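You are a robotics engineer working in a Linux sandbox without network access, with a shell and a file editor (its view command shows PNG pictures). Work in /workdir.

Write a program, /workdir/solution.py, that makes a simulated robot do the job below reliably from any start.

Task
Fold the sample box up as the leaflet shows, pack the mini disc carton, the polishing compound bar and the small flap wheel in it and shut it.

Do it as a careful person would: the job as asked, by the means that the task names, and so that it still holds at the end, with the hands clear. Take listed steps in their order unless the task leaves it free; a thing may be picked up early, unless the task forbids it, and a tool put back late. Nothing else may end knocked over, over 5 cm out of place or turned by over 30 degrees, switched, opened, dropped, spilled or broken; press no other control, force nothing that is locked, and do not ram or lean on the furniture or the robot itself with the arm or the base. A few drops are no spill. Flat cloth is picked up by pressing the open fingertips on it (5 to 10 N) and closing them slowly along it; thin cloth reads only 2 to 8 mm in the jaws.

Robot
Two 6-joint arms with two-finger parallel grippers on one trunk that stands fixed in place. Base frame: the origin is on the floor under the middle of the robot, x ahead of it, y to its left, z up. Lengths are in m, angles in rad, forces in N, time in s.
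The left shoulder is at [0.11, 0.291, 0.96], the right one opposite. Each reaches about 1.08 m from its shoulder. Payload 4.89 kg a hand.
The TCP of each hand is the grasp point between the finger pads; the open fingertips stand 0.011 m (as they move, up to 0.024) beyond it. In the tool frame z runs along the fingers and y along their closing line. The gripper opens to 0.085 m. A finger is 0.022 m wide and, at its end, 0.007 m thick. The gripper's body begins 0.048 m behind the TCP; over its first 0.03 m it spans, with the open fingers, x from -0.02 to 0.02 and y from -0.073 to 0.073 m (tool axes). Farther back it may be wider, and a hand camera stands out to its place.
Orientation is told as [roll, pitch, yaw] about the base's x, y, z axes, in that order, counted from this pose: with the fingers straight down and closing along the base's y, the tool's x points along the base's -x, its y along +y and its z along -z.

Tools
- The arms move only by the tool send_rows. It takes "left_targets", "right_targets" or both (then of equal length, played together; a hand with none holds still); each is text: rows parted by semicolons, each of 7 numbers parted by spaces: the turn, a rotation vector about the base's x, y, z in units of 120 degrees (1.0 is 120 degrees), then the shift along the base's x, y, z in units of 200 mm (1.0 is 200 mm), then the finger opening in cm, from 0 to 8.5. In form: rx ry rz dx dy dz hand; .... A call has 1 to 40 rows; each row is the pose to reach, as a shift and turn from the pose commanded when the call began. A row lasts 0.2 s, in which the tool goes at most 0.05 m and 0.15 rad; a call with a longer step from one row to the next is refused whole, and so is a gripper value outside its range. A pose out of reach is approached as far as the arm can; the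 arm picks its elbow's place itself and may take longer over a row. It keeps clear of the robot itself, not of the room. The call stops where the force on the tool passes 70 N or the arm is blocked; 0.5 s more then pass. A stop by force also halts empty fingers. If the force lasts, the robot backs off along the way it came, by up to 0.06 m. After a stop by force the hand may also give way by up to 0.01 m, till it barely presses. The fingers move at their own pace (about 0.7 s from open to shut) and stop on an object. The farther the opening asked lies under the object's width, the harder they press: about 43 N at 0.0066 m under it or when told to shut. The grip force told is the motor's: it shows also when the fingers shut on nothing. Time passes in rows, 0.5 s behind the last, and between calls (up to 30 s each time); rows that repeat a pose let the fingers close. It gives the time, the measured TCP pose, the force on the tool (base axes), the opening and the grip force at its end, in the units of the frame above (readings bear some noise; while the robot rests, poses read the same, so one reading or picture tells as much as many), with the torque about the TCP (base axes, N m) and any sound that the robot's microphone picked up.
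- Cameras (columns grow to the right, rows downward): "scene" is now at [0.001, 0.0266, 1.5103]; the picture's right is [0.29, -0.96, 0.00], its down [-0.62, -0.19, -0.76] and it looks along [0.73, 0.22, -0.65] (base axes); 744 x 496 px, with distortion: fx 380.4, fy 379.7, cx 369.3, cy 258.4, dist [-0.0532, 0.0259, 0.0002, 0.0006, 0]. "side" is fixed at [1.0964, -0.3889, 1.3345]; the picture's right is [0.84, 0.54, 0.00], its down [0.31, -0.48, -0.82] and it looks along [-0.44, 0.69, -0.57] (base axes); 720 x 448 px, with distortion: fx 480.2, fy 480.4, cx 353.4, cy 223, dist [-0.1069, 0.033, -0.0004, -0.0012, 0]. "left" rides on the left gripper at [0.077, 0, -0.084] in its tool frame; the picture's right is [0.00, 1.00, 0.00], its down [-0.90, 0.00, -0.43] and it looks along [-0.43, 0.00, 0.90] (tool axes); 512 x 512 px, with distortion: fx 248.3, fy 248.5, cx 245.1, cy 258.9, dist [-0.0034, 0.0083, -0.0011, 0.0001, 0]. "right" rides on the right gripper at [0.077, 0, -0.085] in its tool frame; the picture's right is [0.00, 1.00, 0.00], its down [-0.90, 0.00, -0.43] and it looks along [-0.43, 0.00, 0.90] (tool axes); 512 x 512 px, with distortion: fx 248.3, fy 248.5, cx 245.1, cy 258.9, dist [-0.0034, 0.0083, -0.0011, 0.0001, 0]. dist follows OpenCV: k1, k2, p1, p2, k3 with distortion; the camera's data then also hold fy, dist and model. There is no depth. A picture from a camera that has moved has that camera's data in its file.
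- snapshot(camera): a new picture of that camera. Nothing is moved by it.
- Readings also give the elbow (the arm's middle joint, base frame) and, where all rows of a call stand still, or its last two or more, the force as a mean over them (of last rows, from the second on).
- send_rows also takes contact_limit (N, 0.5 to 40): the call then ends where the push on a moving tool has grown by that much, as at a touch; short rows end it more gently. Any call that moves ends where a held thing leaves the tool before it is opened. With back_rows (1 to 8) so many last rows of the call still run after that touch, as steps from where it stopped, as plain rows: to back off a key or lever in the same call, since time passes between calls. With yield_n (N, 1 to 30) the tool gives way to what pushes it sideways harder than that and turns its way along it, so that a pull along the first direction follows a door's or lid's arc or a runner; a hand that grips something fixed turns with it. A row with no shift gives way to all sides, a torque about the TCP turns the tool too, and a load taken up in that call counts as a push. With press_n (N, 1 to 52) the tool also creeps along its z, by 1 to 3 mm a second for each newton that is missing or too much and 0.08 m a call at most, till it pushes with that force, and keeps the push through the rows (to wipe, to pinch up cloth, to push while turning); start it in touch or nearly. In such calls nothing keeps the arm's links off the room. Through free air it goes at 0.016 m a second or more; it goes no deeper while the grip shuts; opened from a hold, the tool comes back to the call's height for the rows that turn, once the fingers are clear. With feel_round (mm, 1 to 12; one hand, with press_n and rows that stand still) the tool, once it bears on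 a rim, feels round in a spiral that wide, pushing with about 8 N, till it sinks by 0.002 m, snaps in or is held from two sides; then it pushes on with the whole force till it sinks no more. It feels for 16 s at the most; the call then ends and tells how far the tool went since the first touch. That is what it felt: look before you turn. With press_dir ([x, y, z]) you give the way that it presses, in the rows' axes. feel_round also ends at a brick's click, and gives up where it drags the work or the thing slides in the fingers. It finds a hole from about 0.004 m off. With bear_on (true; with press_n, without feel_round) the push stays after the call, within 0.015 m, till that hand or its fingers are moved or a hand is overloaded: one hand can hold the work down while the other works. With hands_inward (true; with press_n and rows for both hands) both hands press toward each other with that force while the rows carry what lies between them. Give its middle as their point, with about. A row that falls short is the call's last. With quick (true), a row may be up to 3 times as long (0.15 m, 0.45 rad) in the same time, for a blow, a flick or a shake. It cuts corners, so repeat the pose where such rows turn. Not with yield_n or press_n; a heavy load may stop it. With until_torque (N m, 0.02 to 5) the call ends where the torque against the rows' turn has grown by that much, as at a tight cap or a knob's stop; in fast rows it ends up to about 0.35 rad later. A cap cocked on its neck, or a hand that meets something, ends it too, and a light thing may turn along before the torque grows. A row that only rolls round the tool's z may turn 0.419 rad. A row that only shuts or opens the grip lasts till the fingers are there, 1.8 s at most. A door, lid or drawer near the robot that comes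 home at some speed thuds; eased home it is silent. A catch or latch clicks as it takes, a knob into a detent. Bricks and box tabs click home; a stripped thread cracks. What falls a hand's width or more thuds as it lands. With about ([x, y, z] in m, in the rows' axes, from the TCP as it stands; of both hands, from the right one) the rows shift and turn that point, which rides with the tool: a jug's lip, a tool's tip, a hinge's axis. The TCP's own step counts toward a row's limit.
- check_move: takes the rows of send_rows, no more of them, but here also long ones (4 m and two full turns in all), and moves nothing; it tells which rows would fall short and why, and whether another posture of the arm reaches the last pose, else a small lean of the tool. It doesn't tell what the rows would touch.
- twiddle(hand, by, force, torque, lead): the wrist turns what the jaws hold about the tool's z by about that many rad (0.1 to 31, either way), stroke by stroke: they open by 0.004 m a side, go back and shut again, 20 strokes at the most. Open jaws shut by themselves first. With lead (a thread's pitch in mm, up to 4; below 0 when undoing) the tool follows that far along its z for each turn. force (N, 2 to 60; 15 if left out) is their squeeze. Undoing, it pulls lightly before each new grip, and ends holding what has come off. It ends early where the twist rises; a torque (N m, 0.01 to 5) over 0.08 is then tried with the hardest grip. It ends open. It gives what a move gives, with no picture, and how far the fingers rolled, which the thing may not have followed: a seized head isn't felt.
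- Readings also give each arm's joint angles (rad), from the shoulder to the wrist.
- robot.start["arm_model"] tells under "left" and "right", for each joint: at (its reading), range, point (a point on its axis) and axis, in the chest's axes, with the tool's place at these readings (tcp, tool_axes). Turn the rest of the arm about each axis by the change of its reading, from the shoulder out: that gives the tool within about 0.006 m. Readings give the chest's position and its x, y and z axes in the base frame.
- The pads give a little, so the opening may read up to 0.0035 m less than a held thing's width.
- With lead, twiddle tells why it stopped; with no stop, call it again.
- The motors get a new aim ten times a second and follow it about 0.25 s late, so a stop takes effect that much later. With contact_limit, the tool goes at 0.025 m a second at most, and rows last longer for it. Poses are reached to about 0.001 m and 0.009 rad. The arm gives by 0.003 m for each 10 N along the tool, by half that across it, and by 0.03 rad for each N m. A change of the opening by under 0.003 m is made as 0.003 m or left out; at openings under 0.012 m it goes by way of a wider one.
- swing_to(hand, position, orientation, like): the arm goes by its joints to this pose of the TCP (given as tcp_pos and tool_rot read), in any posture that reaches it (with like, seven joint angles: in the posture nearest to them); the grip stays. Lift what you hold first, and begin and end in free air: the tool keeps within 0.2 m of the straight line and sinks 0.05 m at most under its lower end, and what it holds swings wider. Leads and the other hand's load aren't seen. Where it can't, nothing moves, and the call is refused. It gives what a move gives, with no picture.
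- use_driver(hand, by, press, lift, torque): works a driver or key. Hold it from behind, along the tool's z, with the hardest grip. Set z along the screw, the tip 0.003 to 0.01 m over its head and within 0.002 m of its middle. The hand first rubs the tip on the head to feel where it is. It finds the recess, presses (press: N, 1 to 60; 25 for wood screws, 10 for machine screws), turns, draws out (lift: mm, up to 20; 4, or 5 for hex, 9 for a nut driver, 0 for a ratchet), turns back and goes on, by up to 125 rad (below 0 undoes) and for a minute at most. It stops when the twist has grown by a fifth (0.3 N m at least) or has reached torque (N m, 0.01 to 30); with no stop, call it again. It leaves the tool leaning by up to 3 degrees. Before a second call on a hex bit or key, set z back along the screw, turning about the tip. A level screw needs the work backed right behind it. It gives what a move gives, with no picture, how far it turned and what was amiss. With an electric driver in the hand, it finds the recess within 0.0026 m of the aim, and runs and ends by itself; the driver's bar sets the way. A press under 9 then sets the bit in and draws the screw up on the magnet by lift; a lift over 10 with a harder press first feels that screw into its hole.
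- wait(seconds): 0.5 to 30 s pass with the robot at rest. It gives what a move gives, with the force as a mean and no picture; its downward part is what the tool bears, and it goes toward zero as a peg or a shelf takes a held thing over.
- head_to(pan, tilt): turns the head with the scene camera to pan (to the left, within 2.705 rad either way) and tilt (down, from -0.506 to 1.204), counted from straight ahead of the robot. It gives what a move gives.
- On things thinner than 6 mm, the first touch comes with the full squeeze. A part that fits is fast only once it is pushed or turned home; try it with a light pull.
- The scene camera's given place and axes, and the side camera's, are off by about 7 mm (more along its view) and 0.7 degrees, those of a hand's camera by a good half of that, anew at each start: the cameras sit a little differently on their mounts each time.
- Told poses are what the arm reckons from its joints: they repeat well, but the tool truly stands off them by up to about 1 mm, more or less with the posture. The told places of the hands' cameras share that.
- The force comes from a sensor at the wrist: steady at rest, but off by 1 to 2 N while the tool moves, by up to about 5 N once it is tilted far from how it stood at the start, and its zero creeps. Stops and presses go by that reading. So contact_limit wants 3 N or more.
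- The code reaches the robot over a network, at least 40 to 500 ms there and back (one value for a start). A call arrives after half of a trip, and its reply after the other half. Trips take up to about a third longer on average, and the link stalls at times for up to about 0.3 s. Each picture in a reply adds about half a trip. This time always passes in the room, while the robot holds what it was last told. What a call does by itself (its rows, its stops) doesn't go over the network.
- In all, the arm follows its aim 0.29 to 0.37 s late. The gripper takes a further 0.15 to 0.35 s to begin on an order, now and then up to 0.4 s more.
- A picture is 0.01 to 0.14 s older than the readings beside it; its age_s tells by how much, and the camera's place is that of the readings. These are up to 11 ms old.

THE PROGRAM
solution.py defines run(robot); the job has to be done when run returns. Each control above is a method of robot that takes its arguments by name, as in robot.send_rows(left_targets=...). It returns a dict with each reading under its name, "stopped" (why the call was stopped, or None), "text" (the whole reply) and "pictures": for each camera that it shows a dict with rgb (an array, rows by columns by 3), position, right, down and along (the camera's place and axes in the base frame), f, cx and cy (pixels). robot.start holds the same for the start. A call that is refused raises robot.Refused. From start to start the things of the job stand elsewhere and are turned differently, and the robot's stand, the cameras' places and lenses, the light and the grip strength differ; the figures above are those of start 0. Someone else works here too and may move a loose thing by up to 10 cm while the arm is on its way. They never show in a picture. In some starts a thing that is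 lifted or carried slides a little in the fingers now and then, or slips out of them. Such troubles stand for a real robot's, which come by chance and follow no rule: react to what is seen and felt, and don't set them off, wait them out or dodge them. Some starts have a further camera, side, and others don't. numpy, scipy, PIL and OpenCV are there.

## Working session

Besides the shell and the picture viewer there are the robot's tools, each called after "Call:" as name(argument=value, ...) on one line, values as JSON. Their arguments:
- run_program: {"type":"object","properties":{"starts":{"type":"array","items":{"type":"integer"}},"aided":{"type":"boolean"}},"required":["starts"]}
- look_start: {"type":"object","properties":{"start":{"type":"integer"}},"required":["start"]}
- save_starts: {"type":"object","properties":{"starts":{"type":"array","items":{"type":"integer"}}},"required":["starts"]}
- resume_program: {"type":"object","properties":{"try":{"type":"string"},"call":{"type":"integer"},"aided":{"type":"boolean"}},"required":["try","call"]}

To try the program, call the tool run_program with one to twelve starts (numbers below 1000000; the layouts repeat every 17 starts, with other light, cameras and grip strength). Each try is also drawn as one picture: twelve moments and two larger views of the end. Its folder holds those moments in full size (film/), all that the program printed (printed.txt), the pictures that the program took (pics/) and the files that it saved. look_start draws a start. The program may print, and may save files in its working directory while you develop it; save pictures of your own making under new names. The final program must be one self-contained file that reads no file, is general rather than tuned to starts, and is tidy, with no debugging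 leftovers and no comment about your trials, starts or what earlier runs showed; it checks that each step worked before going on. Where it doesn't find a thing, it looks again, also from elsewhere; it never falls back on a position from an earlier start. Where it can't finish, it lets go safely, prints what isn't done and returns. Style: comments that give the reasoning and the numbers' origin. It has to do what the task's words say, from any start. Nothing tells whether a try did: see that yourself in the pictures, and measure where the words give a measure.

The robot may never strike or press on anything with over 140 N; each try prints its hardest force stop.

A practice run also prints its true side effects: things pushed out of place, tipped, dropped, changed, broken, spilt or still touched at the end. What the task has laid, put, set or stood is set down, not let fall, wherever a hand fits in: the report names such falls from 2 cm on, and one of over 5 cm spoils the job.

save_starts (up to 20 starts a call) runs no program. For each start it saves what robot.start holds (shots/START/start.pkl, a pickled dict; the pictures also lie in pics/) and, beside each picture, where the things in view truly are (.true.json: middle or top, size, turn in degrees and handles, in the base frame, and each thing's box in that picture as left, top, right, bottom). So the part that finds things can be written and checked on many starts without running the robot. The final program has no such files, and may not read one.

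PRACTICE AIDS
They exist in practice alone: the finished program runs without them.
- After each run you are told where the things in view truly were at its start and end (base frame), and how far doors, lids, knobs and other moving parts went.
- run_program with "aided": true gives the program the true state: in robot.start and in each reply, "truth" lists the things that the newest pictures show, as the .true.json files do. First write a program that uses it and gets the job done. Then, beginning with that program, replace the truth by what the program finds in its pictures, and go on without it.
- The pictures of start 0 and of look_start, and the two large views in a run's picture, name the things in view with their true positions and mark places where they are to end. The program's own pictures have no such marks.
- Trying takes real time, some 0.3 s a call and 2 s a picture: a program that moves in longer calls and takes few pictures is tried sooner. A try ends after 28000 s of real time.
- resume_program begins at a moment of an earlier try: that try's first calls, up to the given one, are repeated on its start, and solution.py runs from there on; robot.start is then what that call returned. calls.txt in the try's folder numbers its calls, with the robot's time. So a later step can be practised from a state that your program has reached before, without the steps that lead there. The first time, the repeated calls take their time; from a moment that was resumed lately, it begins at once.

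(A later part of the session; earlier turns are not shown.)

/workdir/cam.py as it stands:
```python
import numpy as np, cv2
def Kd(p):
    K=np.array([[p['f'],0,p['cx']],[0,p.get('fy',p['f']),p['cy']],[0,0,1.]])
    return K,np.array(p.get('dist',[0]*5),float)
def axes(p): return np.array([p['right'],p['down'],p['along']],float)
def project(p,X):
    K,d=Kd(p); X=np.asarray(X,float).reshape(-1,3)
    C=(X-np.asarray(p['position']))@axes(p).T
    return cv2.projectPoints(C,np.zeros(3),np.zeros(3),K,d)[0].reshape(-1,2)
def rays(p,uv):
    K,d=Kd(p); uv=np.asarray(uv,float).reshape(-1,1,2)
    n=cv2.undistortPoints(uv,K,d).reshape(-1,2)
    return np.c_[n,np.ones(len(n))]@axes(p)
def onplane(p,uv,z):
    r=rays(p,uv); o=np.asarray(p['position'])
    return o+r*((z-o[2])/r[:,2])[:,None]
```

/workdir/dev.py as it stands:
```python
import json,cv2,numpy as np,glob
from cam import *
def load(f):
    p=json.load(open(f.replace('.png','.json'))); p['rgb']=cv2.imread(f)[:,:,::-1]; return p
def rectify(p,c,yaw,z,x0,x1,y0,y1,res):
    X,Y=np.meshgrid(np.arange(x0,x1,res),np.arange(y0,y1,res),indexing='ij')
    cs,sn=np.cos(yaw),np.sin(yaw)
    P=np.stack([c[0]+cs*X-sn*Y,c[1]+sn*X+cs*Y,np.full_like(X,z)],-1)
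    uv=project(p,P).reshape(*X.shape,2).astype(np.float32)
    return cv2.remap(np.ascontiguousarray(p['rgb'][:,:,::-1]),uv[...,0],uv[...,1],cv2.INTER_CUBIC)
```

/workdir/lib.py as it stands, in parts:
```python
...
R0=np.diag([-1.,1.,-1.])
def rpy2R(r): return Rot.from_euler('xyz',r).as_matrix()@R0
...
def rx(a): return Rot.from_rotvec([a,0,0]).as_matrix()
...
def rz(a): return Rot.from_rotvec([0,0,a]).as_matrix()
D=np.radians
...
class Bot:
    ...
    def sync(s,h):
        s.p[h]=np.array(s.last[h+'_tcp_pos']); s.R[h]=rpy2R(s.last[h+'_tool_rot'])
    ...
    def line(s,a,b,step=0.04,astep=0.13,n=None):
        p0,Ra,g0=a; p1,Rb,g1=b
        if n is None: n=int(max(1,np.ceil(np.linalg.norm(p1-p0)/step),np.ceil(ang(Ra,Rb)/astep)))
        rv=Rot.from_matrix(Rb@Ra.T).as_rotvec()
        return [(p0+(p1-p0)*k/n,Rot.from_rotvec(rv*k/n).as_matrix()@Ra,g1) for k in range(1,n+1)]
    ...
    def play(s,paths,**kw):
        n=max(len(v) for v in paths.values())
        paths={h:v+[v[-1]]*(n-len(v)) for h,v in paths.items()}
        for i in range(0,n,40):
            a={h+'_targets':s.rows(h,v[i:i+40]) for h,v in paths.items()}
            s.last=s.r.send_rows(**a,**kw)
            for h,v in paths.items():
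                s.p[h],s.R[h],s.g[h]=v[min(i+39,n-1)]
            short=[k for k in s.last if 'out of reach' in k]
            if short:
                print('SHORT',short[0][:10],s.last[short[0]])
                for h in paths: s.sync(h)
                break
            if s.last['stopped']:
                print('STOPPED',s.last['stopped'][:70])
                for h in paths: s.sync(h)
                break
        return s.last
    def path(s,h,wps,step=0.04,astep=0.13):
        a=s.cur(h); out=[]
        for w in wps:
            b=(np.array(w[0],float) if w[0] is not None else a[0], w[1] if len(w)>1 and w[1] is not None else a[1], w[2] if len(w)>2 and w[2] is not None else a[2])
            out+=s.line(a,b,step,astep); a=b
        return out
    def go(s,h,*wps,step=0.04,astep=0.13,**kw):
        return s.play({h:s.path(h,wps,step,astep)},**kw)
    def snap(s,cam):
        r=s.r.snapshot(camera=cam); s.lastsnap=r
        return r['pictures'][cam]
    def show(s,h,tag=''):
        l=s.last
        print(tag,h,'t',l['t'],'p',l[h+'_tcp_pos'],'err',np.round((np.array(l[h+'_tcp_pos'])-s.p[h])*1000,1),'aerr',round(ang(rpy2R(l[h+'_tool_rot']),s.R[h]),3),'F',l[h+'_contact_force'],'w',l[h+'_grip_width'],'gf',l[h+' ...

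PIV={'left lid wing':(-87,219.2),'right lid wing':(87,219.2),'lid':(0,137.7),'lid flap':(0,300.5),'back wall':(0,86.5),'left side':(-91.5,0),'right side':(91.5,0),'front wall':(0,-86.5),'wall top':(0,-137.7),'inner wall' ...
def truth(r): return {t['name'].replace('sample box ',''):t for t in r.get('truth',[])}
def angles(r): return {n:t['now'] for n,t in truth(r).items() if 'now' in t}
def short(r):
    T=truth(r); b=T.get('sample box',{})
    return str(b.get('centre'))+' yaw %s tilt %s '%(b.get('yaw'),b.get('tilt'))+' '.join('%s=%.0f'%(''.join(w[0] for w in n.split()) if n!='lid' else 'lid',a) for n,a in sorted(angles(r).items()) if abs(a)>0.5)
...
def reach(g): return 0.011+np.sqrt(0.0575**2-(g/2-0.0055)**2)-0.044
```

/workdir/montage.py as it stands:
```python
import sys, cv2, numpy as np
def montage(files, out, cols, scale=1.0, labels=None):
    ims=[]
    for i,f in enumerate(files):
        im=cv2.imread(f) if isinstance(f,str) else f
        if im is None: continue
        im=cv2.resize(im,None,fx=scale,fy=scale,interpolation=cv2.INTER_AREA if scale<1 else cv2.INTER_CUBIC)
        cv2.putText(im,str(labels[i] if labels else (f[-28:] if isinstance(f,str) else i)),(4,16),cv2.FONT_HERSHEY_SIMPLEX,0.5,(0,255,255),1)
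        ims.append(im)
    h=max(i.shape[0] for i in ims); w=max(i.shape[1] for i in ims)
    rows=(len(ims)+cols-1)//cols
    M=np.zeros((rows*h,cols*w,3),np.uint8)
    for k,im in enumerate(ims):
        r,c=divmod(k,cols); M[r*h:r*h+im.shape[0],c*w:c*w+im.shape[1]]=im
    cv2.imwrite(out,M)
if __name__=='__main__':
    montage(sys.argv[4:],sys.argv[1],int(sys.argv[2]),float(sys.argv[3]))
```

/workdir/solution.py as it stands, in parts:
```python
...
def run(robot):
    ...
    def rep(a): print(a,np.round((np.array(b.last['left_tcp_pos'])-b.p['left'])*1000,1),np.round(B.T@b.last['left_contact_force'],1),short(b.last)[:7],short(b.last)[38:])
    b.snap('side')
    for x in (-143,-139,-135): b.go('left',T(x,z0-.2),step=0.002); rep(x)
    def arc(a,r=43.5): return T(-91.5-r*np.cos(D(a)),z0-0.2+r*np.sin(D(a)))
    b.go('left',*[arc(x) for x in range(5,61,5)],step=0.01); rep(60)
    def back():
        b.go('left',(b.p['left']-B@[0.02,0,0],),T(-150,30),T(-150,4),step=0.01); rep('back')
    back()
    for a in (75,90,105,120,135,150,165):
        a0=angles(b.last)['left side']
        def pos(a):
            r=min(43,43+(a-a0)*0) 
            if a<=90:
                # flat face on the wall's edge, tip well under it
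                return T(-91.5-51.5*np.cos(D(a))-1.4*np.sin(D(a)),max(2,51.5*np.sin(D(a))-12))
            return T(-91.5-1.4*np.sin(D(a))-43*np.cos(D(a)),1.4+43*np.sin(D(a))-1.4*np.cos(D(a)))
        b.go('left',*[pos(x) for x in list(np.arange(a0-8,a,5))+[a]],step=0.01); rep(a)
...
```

Call:
run_program(starts=[13], aided=true)

```text
start 13: the program ran to its end; ended at 134 s after 27 calls; force stops 0; side effects: sample box is still touched; picture: runs/009_start13/film.png
truly, at the start (base frame, m): sample box middle [0.73, -0.069, 0.741], turned -3.0 degrees; mini disc carton middle [0.683, -0.404, 0.75], turned 58.0 degrees; sample box inside top [0.73, -0.067, 0.743], turned -3.0 degrees; polishing compound bar middle [0.845, -0.463, 0.75], turned -105.0 degrees; small flap wheel middle [0.89, -0.325, 0.75], turned -159.0 degrees; sample box left back ear middle [0.619, 0.048, 0.741], turned to 0.0 degrees (shut 90.0, open 0.0); sample box left lid wing middle [0.635, 0.159, 0.741], turned to 0.0 degrees (shut 90.0, open 0.0); sample box back wall middle [0.736, 0.043, 0.741], turned to -0.0 degrees (shut 90.0, open 0.0); sample box lid middle [0.741, 0.15, 0.741], turned to 0.0 degrees (shut 90.0, open 0.0); sample box left side middle [0.613, -0.063, 0.741], turned to 0.0 degrees (shut 90.0, open 0.0); sample box right back ear middle [0.853, 0.037, 0.741], turned to 0.0 degrees (shut 90.0, open 0.0); sample box lid flap middle [0.747, 0.252, 0.741], turned to 0.0 degrees (shut 90.0, open 0.0); sample box right lid wing middle [0.848, 0.148, 0.741], turned to 0.0 degrees (shut 90.0, open 0.0); sample box left front ear middle [0.608, -0.176, 0.741], turned to -0.0 degrees (shut 90.0, open 0.0); sample box right side middle [0.847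, -0.075, 0.741], turned to 0.0 degrees (shut 90.0, open 0.0); sample box front wall middle [0.725, -0.181, 0.741], turned to -0.0 degrees (shut 90.0, open 0.0)
truly, at the end (base frame, m): sample box middle [0.733, -0.07, 0.741], turned -3.0 degrees; mini disc carton middle [0.683, -0.404, 0.75], turned 58.0 degrees; sample box inside top [0.733, -0.068, 0.743], turned -3.0 degrees; polishing compound bar middle [0.845, -0.463, 0.75], turned -105.0 degrees; small flap wheel middle [0.89, -0.325, 0.75], turned -159.0 degrees; sample box left side middle [0.638, -0.065, 0.767], turned to 82.9 degrees (shut 90.0, open 0.0); sample box front wall middle [0.727, -0.182, 0.742], turned to 0.0 degrees (shut 90.0, open 0.0); sample box left back ear middle [0.635, 0.046, 0.766], turned to -19.7 degrees (shut 90.0, open 0.0); sample box right side middle [0.85, -0.076, 0.742], turned to 0.1 degrees (shut 90.0, open 0.0); sample box back wall middle [0.739, 0.043, 0.741], turned to 0.1 degrees (shut 90.0, open 0.0); sample box wall top middle [0.726, -0.21, 0.742], turned to -0.0 degrees (shut 90.0, open 0.0); sample box left front ear middle [0.623, -0.175, 0.766], turned to -19.8 degrees (shut 90.0, open 0.0); sample box right front ear middle [0.844, -0.188, 0.742], turned to -0.0 degrees (shut 90.0, open 0.0); sample box inner wall middle [0.724, -0.239, 0.742], turned to -0.0 degrees (shut 90.0, open 0.0); sample box right back ear middle [0.856, 0.036, 0.742], turned to 0.1 degrees (shut 90.0, open 0.0); sample box left lid wing middle [0.638, 0.158, 0.742], turned to -0.0 degrees (shut 90.0, open 0.0)
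truly, parts that move: sample box left back ear turns from 90 (shut) to 0 (open) degrees: 0 at the start, -32 to 0.1 on the way, -19.7 at the end; sample box left lid wing turns from 90 (shut) to 0 (open) degrees: 0 at the start, 0 to 0 on the way, -0 at the end; sample box back wall turns from 90 (shut) to 0 (open) degrees: -0 at the start, -0 to 0.1 on the way, 0.1 at the end; sample box lid turns from 90 (shut) to 0 (open) degrees: 0 at the start, 0 to 0 on the way, -0 at the end; sample box left side turns from 90 (shut) to 0 (open) degrees: 0 at the start, 0 to 148.7 on the way, 82.9 at the end; sample box right back ear turns from 90 (shut) to 0 (open) degrees: 0 at the start, 0 to 0.1 on the way, 0.1 at the end; sample box lid flap turns from 90 (shut) to 0 (open) degrees: 0 at the start, 0 to 0 on the way, 0 at the end; sample box right lid wing turns from 90 (shut) to 0 (open) degrees: 0 at the start, 0 to 0 on the way, 0 at the end
STOPPED stopped in row 8 (right hand): the force on the tool changed by as muc
 right t 9.2 p [0.7297, -0.0836, 0.7637] err [0. 0. 0.] aerr 0.0 F [-8.0, 0.2, 34.2] w 0.0 gf 14.7 None
STOPPED stopped in row 10 (left hand): the force on the tool changed by as muc
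-0.4363520850166891
-143 [-3.  -0.   0.4] [-10.7   1.    3.8] [0.731,  
-139 [-1.6  0.5  0.3] [-4.8 -0.3  2.6] [0.731,  
-135 [-3.5  0.1  0.5] [-11.6   1.7   3.4] [0.732,  
60 [-3.4  0.4  2.9] [-11.9   3.8   8.1] [0.733,  ls=54
back [-0.1  0.   0.8] [-0.1 -0.4  0.7] [0.733, ls=23
75 [-1.1  0.  -0.4] [-3.9 -0.5 -0.7] [0.733, ls=77
back [-0.3  0.   0.2] [ 0.3 -0.5  0.6] [0.733, ls=37
90 [-1.   0.3 -0.4] [-3.8 -1.5 -0.4] [0.733, ls=92
back [0.4 0.  0.4] [ 0.1 -0.2  0.9] [0.733, ls=46
105 [-0.9  0.5  0.1] [-3.7 -0.9  0.8] [0.733, ls=104
back [-0.3  0.1  0.4] [ 0.1 -0.2  0.8] [0.733, ls=53
120 [-0.2  0.3  0.7] [-3.3 -0.4  1.9] [0.733, ls=117
back [ 0.2 -0.2  0.5] [-0.1 -0.3  0.5] [0.733, ls=61
135 [-0.1  0.3  1.8] [-2.   1.2  3.3] [0.733, ls=129
back [0.4 0.5 0.2] [-0.4 -0.3  0.5] [0.733, ls=69
150 [-0.5  0.1  4. ] [-5.2  1.5  7.8] [0.733, lbe=-10 lfe=-10 ls=140
back [0.4 0.3 0.2] [-0.2 -0.   0.5] [0.733, lbe=-1 lfe=-1 ls=76
165 [-1.4 -0.1  8. ] [-9.3  2.7 17.9] [0.733, lbe=-32 lfe=-32 ls=149
back [ 0.1 -0.3  0.4] [-0.3 -0.3  0.7] [0.733, lbe=-20 lfe=-20 ls=83
wait [ 0.1 -0.2  0.4] [-0.2 -0.   0.6] [0.733, lbe=-20 lfe=-20 ls=83
wait [ 0.1 -0.2  0.4] [ 0.1 -0.1  0.6] [0.733, lbe=-20 lfe=-20 ls=83
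```

```bash
cd /workdir; python3 - <<'EOF'
s=open('solution.py').read()
i=s.index("    for a in (75,90")
s=s[:i]+'''    for a,dwell in ((135,0),(135,0),(135,10),(135,30),(135,0)):
        a0=angles(b.last)['left side']
        def pos(a):
            if a<=90:
                return T(-91.5-51.5*np.cos(D(a))-1.4*np.sin(D(a)),max(2,51.5*np.sin(D(a))-12))
            return T(-91.5-1.4*np.sin(D(a))-43*np.cos(D(a)),1.4+43*np.sin(D(a))-1.4*np.cos(D(a)))
        b.go('left',*[pos(x) for x in list(np.arange(a0-8,a,5))+[a]],step=0.01); rep(a)
        if dwell: b.last=robot.wait(seconds=dwell); rep('dwell')
        b.go('left',*[pos(x) for x in np.arange(a,max(a0-8,30),-5)],T(-150,30),T(-150,4),step=0.01); rep('back')
    b.go('left',T(-150,200)); b.sync('right'); b.go('right',(b.p['right']+[0,-0.1,0.15],))
    # right camera looks level at the left hand
    Rr=rx(D(90))@rz(D(90))@R0; Rr=rx(D(65))@rz(D(90))@R0
    b.go('right',((0.6,-0.12,0.98),Rr,0.085))
    for R,g in ((rz(-D(90))@R0,0),(rz(-D(90))@R0,0.085),(R0,0)):
        b.go('left',((0.6,0.1,0.98),R,g),(None,)); b.go('left',(None,),(None,)); b.snap('right'); print(b.last['left_tcp_pos'])
'''
open('solution.py','w').write(s)
EOF
python3 - <<'EOF'
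import pickle,cv2,numpy as np
from dev import *
from montage import montage
ims=[]
for s in range(17):
    d=pickle.load(open(f'shots/{s}/start.pkl','rb'))
    im=rectify(d['pictures']['scene'],(0,0),0,0.74,0.2,1.5,-0.9,1.0,0.005)
    im=np.ascontiguousarray(im[::-1,::-1])
    px=lambda x,y:(int((1.0-y)/0.005),int((1.5-x)/0.005))
    for y,col in((0.42,(0,0,255)),(-0.42,(255,0,0))): cv2.circle(im,px(0.06,y),int(0.925/0.005),col,1)
    for y in np.arange(-0.8,1,0.2): cv2.line(im,px(0.6,y),px(0.58,y),(255,255,255))
    ims.append(im)
montage(ims,'v/a.png',4,1.0)
EOF
```

```text
(no output)
```

View /workdir/v/a.png

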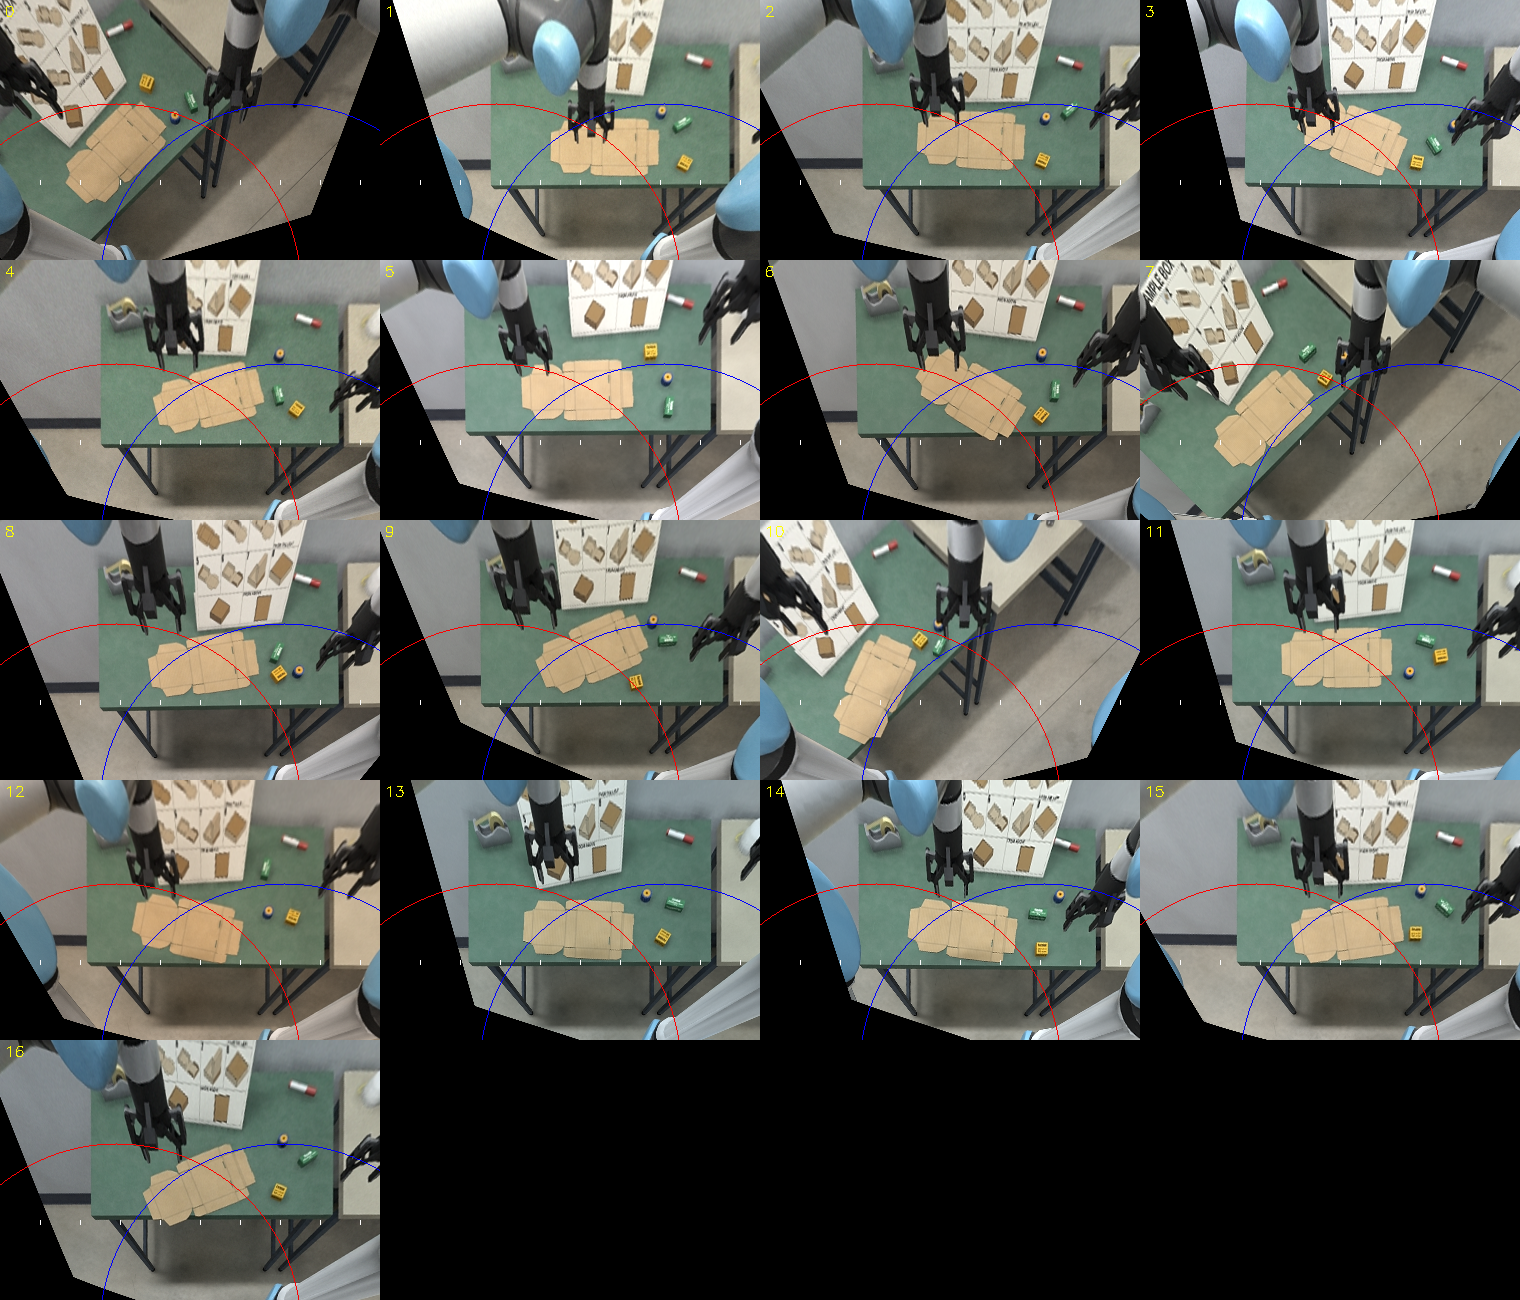

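Call:
run_program(starts=[13], aided=true)

```text
start 13: the program ran to its end; ended at 140 s after 35 calls; force stops 0; side effects: none; picture: runs/010_start13/film.png
truly, at the start (base frame, m): sample box middle [0.73, -0.069, 0.741], turned -3.0 degrees; mini disc carton middle [0.683, -0.404, 0.75], turned 58.0 degrees; sample box inside top [0.73, -0.067, 0.743], turned -3.0 degrees; polishing compound bar middle [0.845, -0.463, 0.75], turned -105.0 degrees; small flap wheel middle [0.89, -0.325, 0.75], turned -159.0 degrees; sample box left back ear middle [0.619, 0.048, 0.741], turned to 0.0 degrees (shut 90.0, open 0.0); sample box left lid wing middle [0.635, 0.159, 0.741], turned to 0.0 degrees (shut 90.0, open 0.0); sample box back wall middle [0.736, 0.043, 0.741], turned to -0.0 degrees (shut 90.0, open 0.0); sample box lid middle [0.741, 0.15, 0.741], turned to 0.0 degrees (shut 90.0, open 0.0); sample box left side middle [0.613, -0.063, 0.741], turned to 0.0 degrees (shut 90.0, open 0.0); sample box right back ear middle [0.853, 0.037, 0.741], turned to 0.0 degrees (shut 90.0, open 0.0); sample box lid flap middle [0.747, 0.252, 0.741], turned to 0.0 degrees (shut 90.0, open 0.0); sample box right lid wing middle [0.848, 0.148, 0.741], turned to 0.0 degrees (shut 90.0, open 0.0); sample box left front ear middle [0.608, -0.176, 0.741], turned to -0.0 degrees (shut 90.0, open 0.0); sample box right side middle [0.847, -0.075, 0.741], turned to 0.0 degrees (shut 90.0, open 0.0); sample box front wall middle [0.725, -0.181, 0.741], turned to -0.0 degrees (shut 90.0, open 0.0)
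truly, at the end (base frame, m): sample box middle [0.731, -0.075, 0.741], turned -3.0 degrees; mini disc carton middle [0.683, -0.404, 0.75], turned 58.0 degrees; sample box inside top [0.731, -0.073, 0.743], turned -3.0 degrees; polishing compound bar middle [0.845, -0.463, 0.75], turned -105.0 degrees; small flap wheel middle [0.89, -0.325, 0.75], turned -159.0 degrees; sample box left side middle [0.634, -0.07, 0.766], turned to 76.6 degrees (shut 90.0, open 0.0); sample box left front ear middle [0.628, -0.182, 0.766], turned to 0.0 degrees (shut 90.0, open 0.0); sample box left back ear middle [0.64, 0.042, 0.766], turned to 0.0 degrees (shut 90.0, open 0.0); sample box left lid wing middle [0.637, 0.153, 0.742], turned to 0.0 degrees (shut 90.0, open 0.0); sample box front wall middle [0.725, -0.187, 0.742], turned to 0.2 degrees (shut 90.0, open 0.0); sample box wall top middle [0.724, -0.216, 0.742], turned to -0.0 degrees (shut 90.0, open 0.0); sample box lid middle [0.743, 0.144, 0.742], turned to -0.0 degrees (shut 90.0, open 0.0); sample box back wall middle [0.737, 0.037, 0.742], turned to 0.0 degrees (shut 90.0, open 0.0); sample box inner wall middle [0.722, -0.244, 0.742], turned to -0.0 degrees (shut 90.0, open 0.0); sample box lid flap middle [0.749, 0.246, 0.742], turned to 0.0 degrees (shut 90.0, open 0.0); sample box right side middle [0.848, -0.082, 0.742], turned to 0.1 degrees (shut 90.0, open 0.0)
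truly, parts that move: sample box left back ear turns from 90 (shut) to 0 (open) degrees: 0 at the start, 0 to 0.1 on the way, 0 at the end; sample box left lid wing turns from 90 (shut) to 0 (open) degrees: 0 at the start, 0 to 0 on the way, 0 at the end; sample box back wall turns from 90 (shut) to 0 (open) degrees: -0 at the start, -0 to 0.1 on the way, 0 at the end; sample box lid turns from 90 (shut) to 0 (open) degrees: 0 at the start, -0.1 to 0 on the way, -0 at the end; sample box left side turns from 90 (shut) to 0 (open) degrees: 0 at the start, 0 to 129.5 on the way, 76.6 at the end; sample box right back ear turns from 90 (shut) to 0 (open) degrees: 0 at the start, 0 to 0.1 on the way, 0.1 at the end; sample box lid flap turns from 90 (shut) to 0 (open) degrees: 0 at the start, 0 to 0 on the way, 0 at the end; sample box right lid wing turns from 90 (shut) to 0 (open) degrees: 0 at the start, 0 to 0 on the way, 0 at the end
STOPPED stopped in row 8 (right hand): the force on the tool changed by as muc
 right t 9.2 p [0.7298, -0.0838, 0.7637] err [0. 0. 0.] aerr 0.0 F [-8.1, 0.1, 34.5] w 0.0 gf 14.7 None
STOPPED stopped in row 9 (left hand): the force on the tool changed by as much
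-0.4363520850166891
-143 [-3.2  0.2  0.4] [-10.1   0.5   4.7] [0.731,  
-139 [-1.5  0.7  0.4] [-4.4 -0.3  2.8] [0.731,  
-135 [-3.3  0.6  0.3] [-10.7   1.6   3.4] [0.732,  
60 [-3.7  0.6  2.8] [-12.2   3.    8.7] [0.733,  ls=53
back [0.1 0.2 0.3] [-0.3 -0.2  0.8] [0.733,  ls=23
135 [-0.1  0.7  1.5] [-2.2  0.9  3.2] [0.733,  ls=129
back [0.2 0.  0.3] [-0.2 -0.3  0.4] [0.733,  ls=67
135 [0.2 0.3 1.4] [-1.7 -0.8  3.9] [0.733,  ls=130
back [ 0.3 -0.1  0.8] [ 0.  -0.2  0.7] [0.733,  ls=71
135 [-0.4  0.4  1.6] [-1.6 -0.1  3.3] [0.733,  ls=129
dwell [-0.3  0.2  1.1] [-1.5  0.3  2.9] [0.733,  ls=130
back [-0.5  0.4  0.1] [-0.4 -0.3  0.7] [0.733,  ls=77
135 [-0.3  0.7  1.1] [-2.3  1.5  2.1] [0.733,  ls=129
dwell [-0.3  0.4  1.1] [-1.8  0.9  1.8] [0.733, ls=129
back [0.1 0.1 0.6] [-0.2  0.1  0.9] [0.733, ls=77
135 [-0.2  0.6  1.4] [-1.3  0.2  3.2] [0.733, ls=129
back [-0.1  0.   0.2] [-0.2 -0.1  0.7] [0.733, ls=77
[0.6001, 0.1006, 0.9803]
[0.6001, 0.1006, 0.9802]
[0.6002, 0.1005, 0.9803]
```

```bash
cd /workdir; python3 - <<'EOF'
from dev import *
fs=sorted(glob.glob('runs/010_start13/pics/*right.png'))[1:]
ims=[]
for f in fs:
    p=load(f)
    res=0.0005
    Z,X=np.meshgrid(np.arange(1.16,0.94,-res),np.arange(0.49,0.71,res),indexing='ij')
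    P=np.stack([X,np.full_like(X,0.1005-0.005),Z],-1)
    uv=project(p,P).reshape(*X.shape,2).astype(np.float32)
    im=cv2.remap(np.ascontiguousarray(p['rgb'][:,:,::-1]),uv[...,0],uv[...,1],cv2.INTER_CUBIC)
    im=(255*(im/255.)**0.6).astype(np.uint8)
    for z in range(-20,180,20):
        v=int((1.16-0.9803-z/1000)/res); cv2.line(im,(0,v),(10,v),(0,0,255)); cv2.putText(im,str(z),(12,v+4),0,0.35,(0,0,255))
    for x in range(-100,110,20):
        u=int((0.11+x/1000)/res); cv2.line(im,(u,439),(u,430),(0,0,255)); cv2.putText(im,str(x),(u-10,427),0,0.3,(0,0,255))
    ims.append(im)
cv2.imwrite('v/a.png',np.hstack(ims))
EOF
```

```text
(no output)
```

View /workdir/v/a.png

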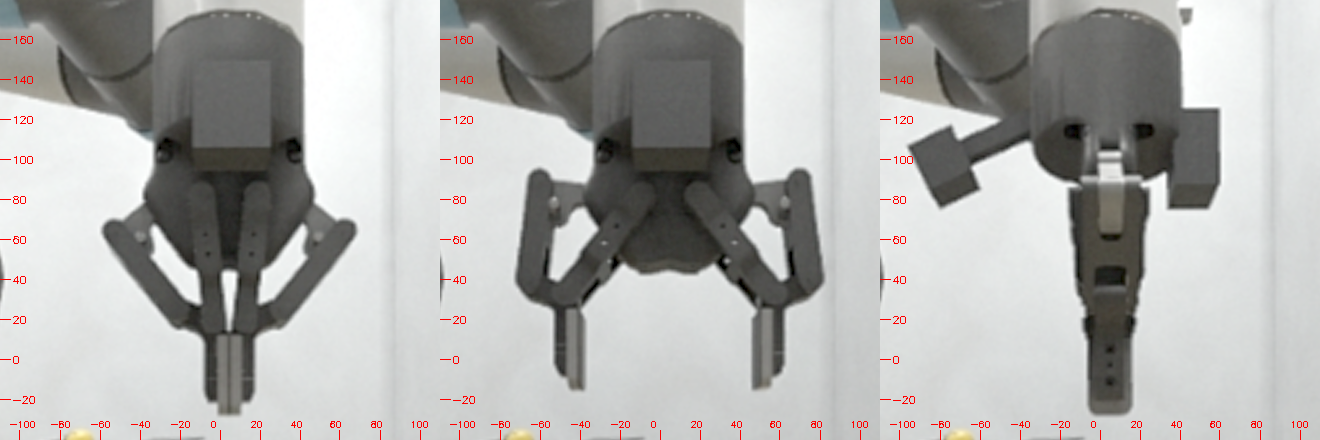

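```bash
cd /workdir
cat > kin.py <<'EOF'
import numpy as np
from lib import *
BASE={'left':np.array([0.06,0.42,0.96]),'right':np.array([0.06,-0.42,0.96])}
A2,A3,D4,D5,D6=0.425,0.3922,0.1333,0.0997,0.142
def ik(h,p,R):
    """returns dict: stretch (m left), points, q6"""
    s=1 if h=='left' else -1
    z=R[:,2]; w=p-D6*z-0.1*z*0; w=p-(D6+0.0996)*z if False else p-0.242*z
    v=w-BASE[h]; r=np.hypot(v[0],v[1]); a=np.arctan2(v[1],v[0])+s*np.arcsin(min(1,D4/r))
    e=np.array([np.cos(a),np.sin(a),0]); n=np.array([-np.sin(a),np.cos(a),0])
    k=np.cross(z,n); k/=np.linalg.norm(k)   # wrist1 -> wrist2
    w1=w-D5*k
    d=w1-BASE[h]; u,zz=d@e,d[2]; L=np.hypot(u,zz)
    Lc=min(L,A2+A3-1e-6)
    b=np.arctan2(zz,u)+np.arccos((A2**2+Lc**2-A3**2)/(2*A2*Lc))
    el=BASE[h]+A2*(np.cos(b)*e+np.array([0,0,np.sin(b)]))
    q6=np.arctan2(-R[:,0]@np.cross(z,k),-R[:,0]@k)
    return dict(slack=A2+A3-L,w2=w,w1=w1,f=w1+s*D4*n,el=el,n=s*n,k=k,q6=q6,sh=BASE[h])
def capsules(h,p,R,g=0):
    j=ik(h,p,R); z=R[:,2]; x=R[:,0]; y=R[:,1]; n=j['n']
    wy=0.055+0.15*g
    C=[(p+z*0.012,p-z*0.02,0.014+g/2),(p-z*0.065+y*wy,p-z*0.065-y*wy,0.016),(p-z*0.03,p-z*0.07,0.025+g/2),
       (p-z*0.09,j['w2']-z*0.02,0.042),(p-z*0.095+x*0.078,p-z*0.095-x*0.045,0.026),
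       (j['w2'],j['w1'],0.045),(j['w1']-n*0.02,j['f']+n*0.02,0.046),(j['f'],j['el'],0.045),
       (j['el']+n*0.02,j['el']-n*0.16,0.062),(j['el']-n*0.137,j['sh']-n*0.137,0.056)]
    return C,j
NAMES='tip knuckle link body cam w2 w1 fore elbow upper'.split()
def segd(a,b,c,d):
    t=np.linspace(0,1,12)[:,None]; P=a+(b-a)*t; v=d-c
    s=np.clip((P-c)@v/(v@v),0,1)[:,None]
    return np.linalg.norm(P-c-s*v,axis=1).min()
def clearance(l,r):
    CL,_=capsules('left',*l); CR,_=capsules('right',*r)
    return min((segd(a,b,c,d)-r1-r2,NAMES[i],NAMES[j]) for i,(a,b,r1) in enumerate(CL) for j,(c,d,r2) in enumerate(CR))
if __name__=='__main__':
    for h,p,r,q,el in [('left',[0.5376,0.4616,1.0468],[-0.002,0,0.004],-0.368,[0.044,0.4059,1.3851]),('right',[0.5558,-0.0731,1.0278],[0.002,0,0],0.386,[0.1601,-0.3721,1.37]),('left',[0.8779,-0.1586,0.9991],[-0.003,-0.613,-0.002],0.468,[0.4059,0.197,1.067]),('left',[0.8793,-0.07,1.0003],[0,-0.607,-0.002],0.387,[0.3741,0.256,1.1951])]:
        j=ik(h,np.array(p),rpy2R(r)); print(j['slack'],j['q6'],q,j['el'],el,j['w2'],j['w1'])
    import pickle
    m=pickle.load(open('shots/0/start.pkl','rb'))['arm_model']
    for h in m:
        P=np.array(m[h]['point']);A=np.array(m[h]['axis'])
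        def dist(i,j):
            c=np.cross(A[i],A[j]); d=P[j]-P[i]
            return abs(d@c)/np.linalg.norm(c) if np.linalg.norm(c)>0.1 else np.linalg.norm(np.cross(d,A[i]))
        print(dist(1,3),dist(3,4),dist(4,6),(P[6]-P[0])@A[1],m[h]['tcp'][2]-P[5][2])
EOF
python3 kin.py
```

```text
0.32897316320692294 0.3656298481639883 -0.368 [0.04181302 0.4129537  1.38455222] [0.044, 0.4059, 1.3851] [0.53759806 0.462084   1.28879952] [0.44463169 0.42606542 1.28887081]
0.23730006502558465 0.3876382543819941 0.386 [ 0.16290386 -0.37798477  1.37020789] [0.1601, -0.3721, 1.37] [ 0.5558     -0.073584    1.26979952] [ 0.4634973  -0.11127082  1.26972414]
0.000126911523082196 -0.46707467336922065 0.468 [0.41031962 0.20281297 1.06359034] [0.4059, 0.197, 1.067] [ 0.73867399 -0.15759555  1.19703714] [ 0.66602879 -0.11255783  1.14571104]
0.05049936339851724 -0.3879798257424248 0.387 [0.37701759 0.26146597 1.19450332] [0.3741, 0.256, 1.1951] [ 0.74126204 -0.06972392  1.19906983] [ 0.66553419 -0.03185397  1.14642717]
0.42496497490809115 0.3920128904956237 0.1000008342253047 -0.1342721 -0.242
0.42496418094114713 0.39200227076092936 0.10000961354839867 0.13406490000000001 -0.242
```

```bash
cd /workdir; cat > fold.py <<'EOF'
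import numpy as np
from lib import *
import kin
L,Rr='left','right'
def orient(cam,lx=0,ly=0):
    up=np.array([np.tan(D(lx)),np.tan(D(ly)),1.]); up/=np.linalg.norm(up)
    ax=np.cross([0,0,1.],up); s=np.linalg.norm(ax)
    T=Rot.from_rotvec(ax/s*np.arcsin(s)).as_matrix() if s>1e-9 else np.eye(3)
    return T@rz(D(cam-180))@R0
def V(*a): return np.array(a,float)
class Job(Bot):
    def __init__(s,robot):
        super().__init__(robot); s.verbose=True
    def frame(s,c,yaw): s.c=np.array(c,float); s.yaw=yaw; s.B=rz(yaw)
    def locate(s):
        T=truth(s.last); A=[];Bp=[]
        for n,v in PIV.items():
            if n in T and n in('back wall','left side','right side','front wall'): A.append(v);Bp.append(T[n]['pivot'][:2])
        A.append((0,0));Bp.append(T['sample box']['centre'][:2])
        A=np.array(A)/1000;Bp=np.array(Bp);a=A-A.mean(0);bb=Bp-Bp.mean(0)
        y=np.arctan2((a[:,0]*bb[:,1]-a[:,1]*bb[:,0]).sum(),(a*bb).sum())
        s.frame(np.r_[Bp.mean(0)-rz(y)[:2,:2]@A.mean(0),0.74],y)
    def W(s,v): return s.c+s.B@np.asarray(v,float)/1000
    def tip(s,v,O,g=0.0,side=0,back=0):
        R=s.B@O
        return (s.W(v)-R@np.array([0,side*g/2,reach(g)-back/1000]),R,g)
    def ball(s,v,O): return s.tip(v,O,back=12.5)
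    def where(s,h):
        return s.B.T@(s.p[h]+s.R[h][:,2]*reach(s.g[h])-s.c)*1000
    def rep(s,h,tag):
        print('#%d'%getattr(s,'calls',0),tag,'e',np.round(s.B.T@(np.array(s.last[h+'_tcp_pos'])-s.p[h])*1000,1),'F',np.round(s.B.T@s.last[h+'_contact_force'],1),short(s.last).replace(' yaw',' ').replace(', 0.741]',']'),[l for l in s.last['text'].split('\n') if 'sound' in l or 'heard' in l or 'click' in l] or '')
    def up(s,h,z=150):
        s.go(h,(s.p[h]+V(0,0,max(0.02,z/1000-s.where(h)[2]/1000)),)); s.sync(h)
    def park(s,h):
        s.up(h)
        y=0.33 if h==L else -0.33
        s.go(h,((0.5,y+(s.c[1] if h==L else 0)*0.7,1.0),R0))
    def hold(s,h,x,y,O,n=30):
        s.go(h,s.tip((x,y,150),O),s.tip((x,y,18),O))
        s.go(h,s.tip((x,y,-5),O),contact_limit=5,step=0.002)
        s.last=s.r.send_rows(**{h+'_targets':';'.join(['0 0 0 0 0 0 0']*10)},press_n=n,bear_on=True,press_dir=[0,0,-1]); s.sync(h)
    def lift(s,h,H,u,w,O,push=10,to=55,free=False):
        H=V(*H,0);u=V(*u,0); Z=V(0,0,1)
        P=lambda r,z: s.tip(H+u*(r+6.5)+Z*z,O)
        s.go(h,P(w+6,120),P(w+6,9))
        if free: s.go(h,P(w+6,-1),step=0.005)
        else: s.go(h,P(w+6,-5),contact_limit=3,step=0.001)
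        z0=s.where(h)[2]-0.2
        s.go(h,P(w-12,z0),contact_limit=push,step=0.001); 
        r=(s.where(h)-H)@u-6.5-push*0.3
        s.go(h,*[P(r*np.cos(D(a)),z0+r*np.sin(D(a))) for a in range(0,to+1,5)],step=0.01); s.rep(h,'lift r=%.1f z0=%.1f'%(r,z0))
        s.go(h,P(r*np.cos(D(to))+12,r*np.sin(D(to))+8),P(w+10,r*np.sin(D(to))+8),step=0.015); s.rep(h,'let go')
    def arc(s,H,u,r,a,O):
        H=V(*H,1.4);u=V(*u,0); Z=V(0,0,1); a=D(a)
        v=H+(u*np.cos(a)+Z*np.sin(a))*r+(u*np.sin(a)-Z*np.cos(a))*14.4
        v[2]=max(v[2],12.5+2+11*abs(O[2,0]))
        return s.ball(v,O)
    def over(s,h,H,u,w,O,a0,a1,dwell=10):
        r=w-9
        p0=s.arc(H,u,w+8,a0,O)
        s.go(h,(p0[0]+s.B@V(*u,0)*0.005,),*[s.arc(H,u,r,a,O) for a in list(np.arange(a0+15,a1,6))+[a1]],step=0.012)
        s.last=s.r.wait(seconds=dwell); s.rep(h,'over')
        s.go(h,*[s.arc(H,u,r,a,O) for a in np.arange(a1,74,-10)],step=0.015)
        s.up(h,110); s.rep(h,'rest')
    def ear(s,h,sx,sy,O,lean=13,to=150,dwell=8):
        # hinge axis k, ear's flat direction d, inward normal n
        k=V(sx*np.sin(D(lean)),0,np.cos(D(lean))); d=V(0,sy,0); n=V(-sx*np.cos(D(lean)),0,np.sin(D(lean)))
        H=V(sx*91.5,sy*83,1.4)
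        def P(a,r=42,off=14.4,up=0):
            a=D(a); v=H+(d*np.cos(a)+n*np.sin(a))*r+(d*np.sin(a)-n*np.cos(a))*off
            v=v+k*(30+up-v[2])/k[2]
            return s.ball(v,O)
        s.go(h,P(0,off=32,up=80),P(0,off=32))
        s.go(h,*[P(a) for a in range(0,to+1,10)],step=0.012)
        s.last=s.r.wait(seconds=dwell); s.rep(h,'ear')
        s.go(h,*[P(a) for a in range(to,69,-10)],step=0.015)
        s.go(h,P(70,up=80)); s.rep(h,'rest')
class Count:
    def __init__(s,r): s.r=r; s.start=r.start; s.Refused=r.Refused; s.job=None
    def __getattr__(s,n):
        f=getattr(s.r,n)
        def g(**k):
            s.job.calls=getattr(s.job,'calls',0)+1
            return f(**k)
        return g
def make(robot):
    c=Count(robot); j=Job(c); c.job=j; return j
EOF
sed -i "s/print('STOPPED',s.last\['stopped'\]\[:70\])/'as was asked' in s.last['stopped'] or print('STOPPED',s.last['stopped'][:150])/" lib.py
cat > solution.py <<'EOF'
import sys; sys.path.insert(0,'/workdir')
from fold import *
def run(robot):
    j=make(robot); j.snap('side'); j.last=j.lastsnap; j.locate()
    # drag
    O=orient(180)
    j.go(L,j.tip((0,70,100),O,0.085),j.tip((0,70,10),O,0.085))
    j.go(L,j.tip((0,70,-3),O,0.085),contact_limit=4,step=0.001)
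    z=j.where(L)[2]-1.5
    j.go(L,j.tip((0,70,z),O,0.085)); j.rep(L,'press')
    j.frame((0.578+0.103,0.06,0.74),0.0)
    j.go(L,j.tip((0,70,z),O,0.085),step=0.01,astep=0.03); j.rep(L,'drag')
    j.up(L); j.snap('side'); j.last=j.lastsnap; j.locate()
    j.hold(Rr,0,-10,orient(235,-20,-30)); j.locate()
    j.lift(L,(-91.5,35),(-1,0),51.5,orient(90),free=True)
    j.over(L,(-91.5,35),(-1,0),51.5,orient(90),15,136)
    j.locate()
    j.lift(L,(91.5,0),(1,0),51.5,orient(90))
    j.over(L,(91.5,0),(1,0),51.5,orient(90),15,136)
    j.snap('side'); j.last=j.lastsnap; j.locate()
    j.ear(L,1,-1,orient(90))
    j.ear(L,1,1,orient(90))
    j.ear(L,-1,1,orient(90))
    j.snap('side')
EOF
```

```text
(no output)
```

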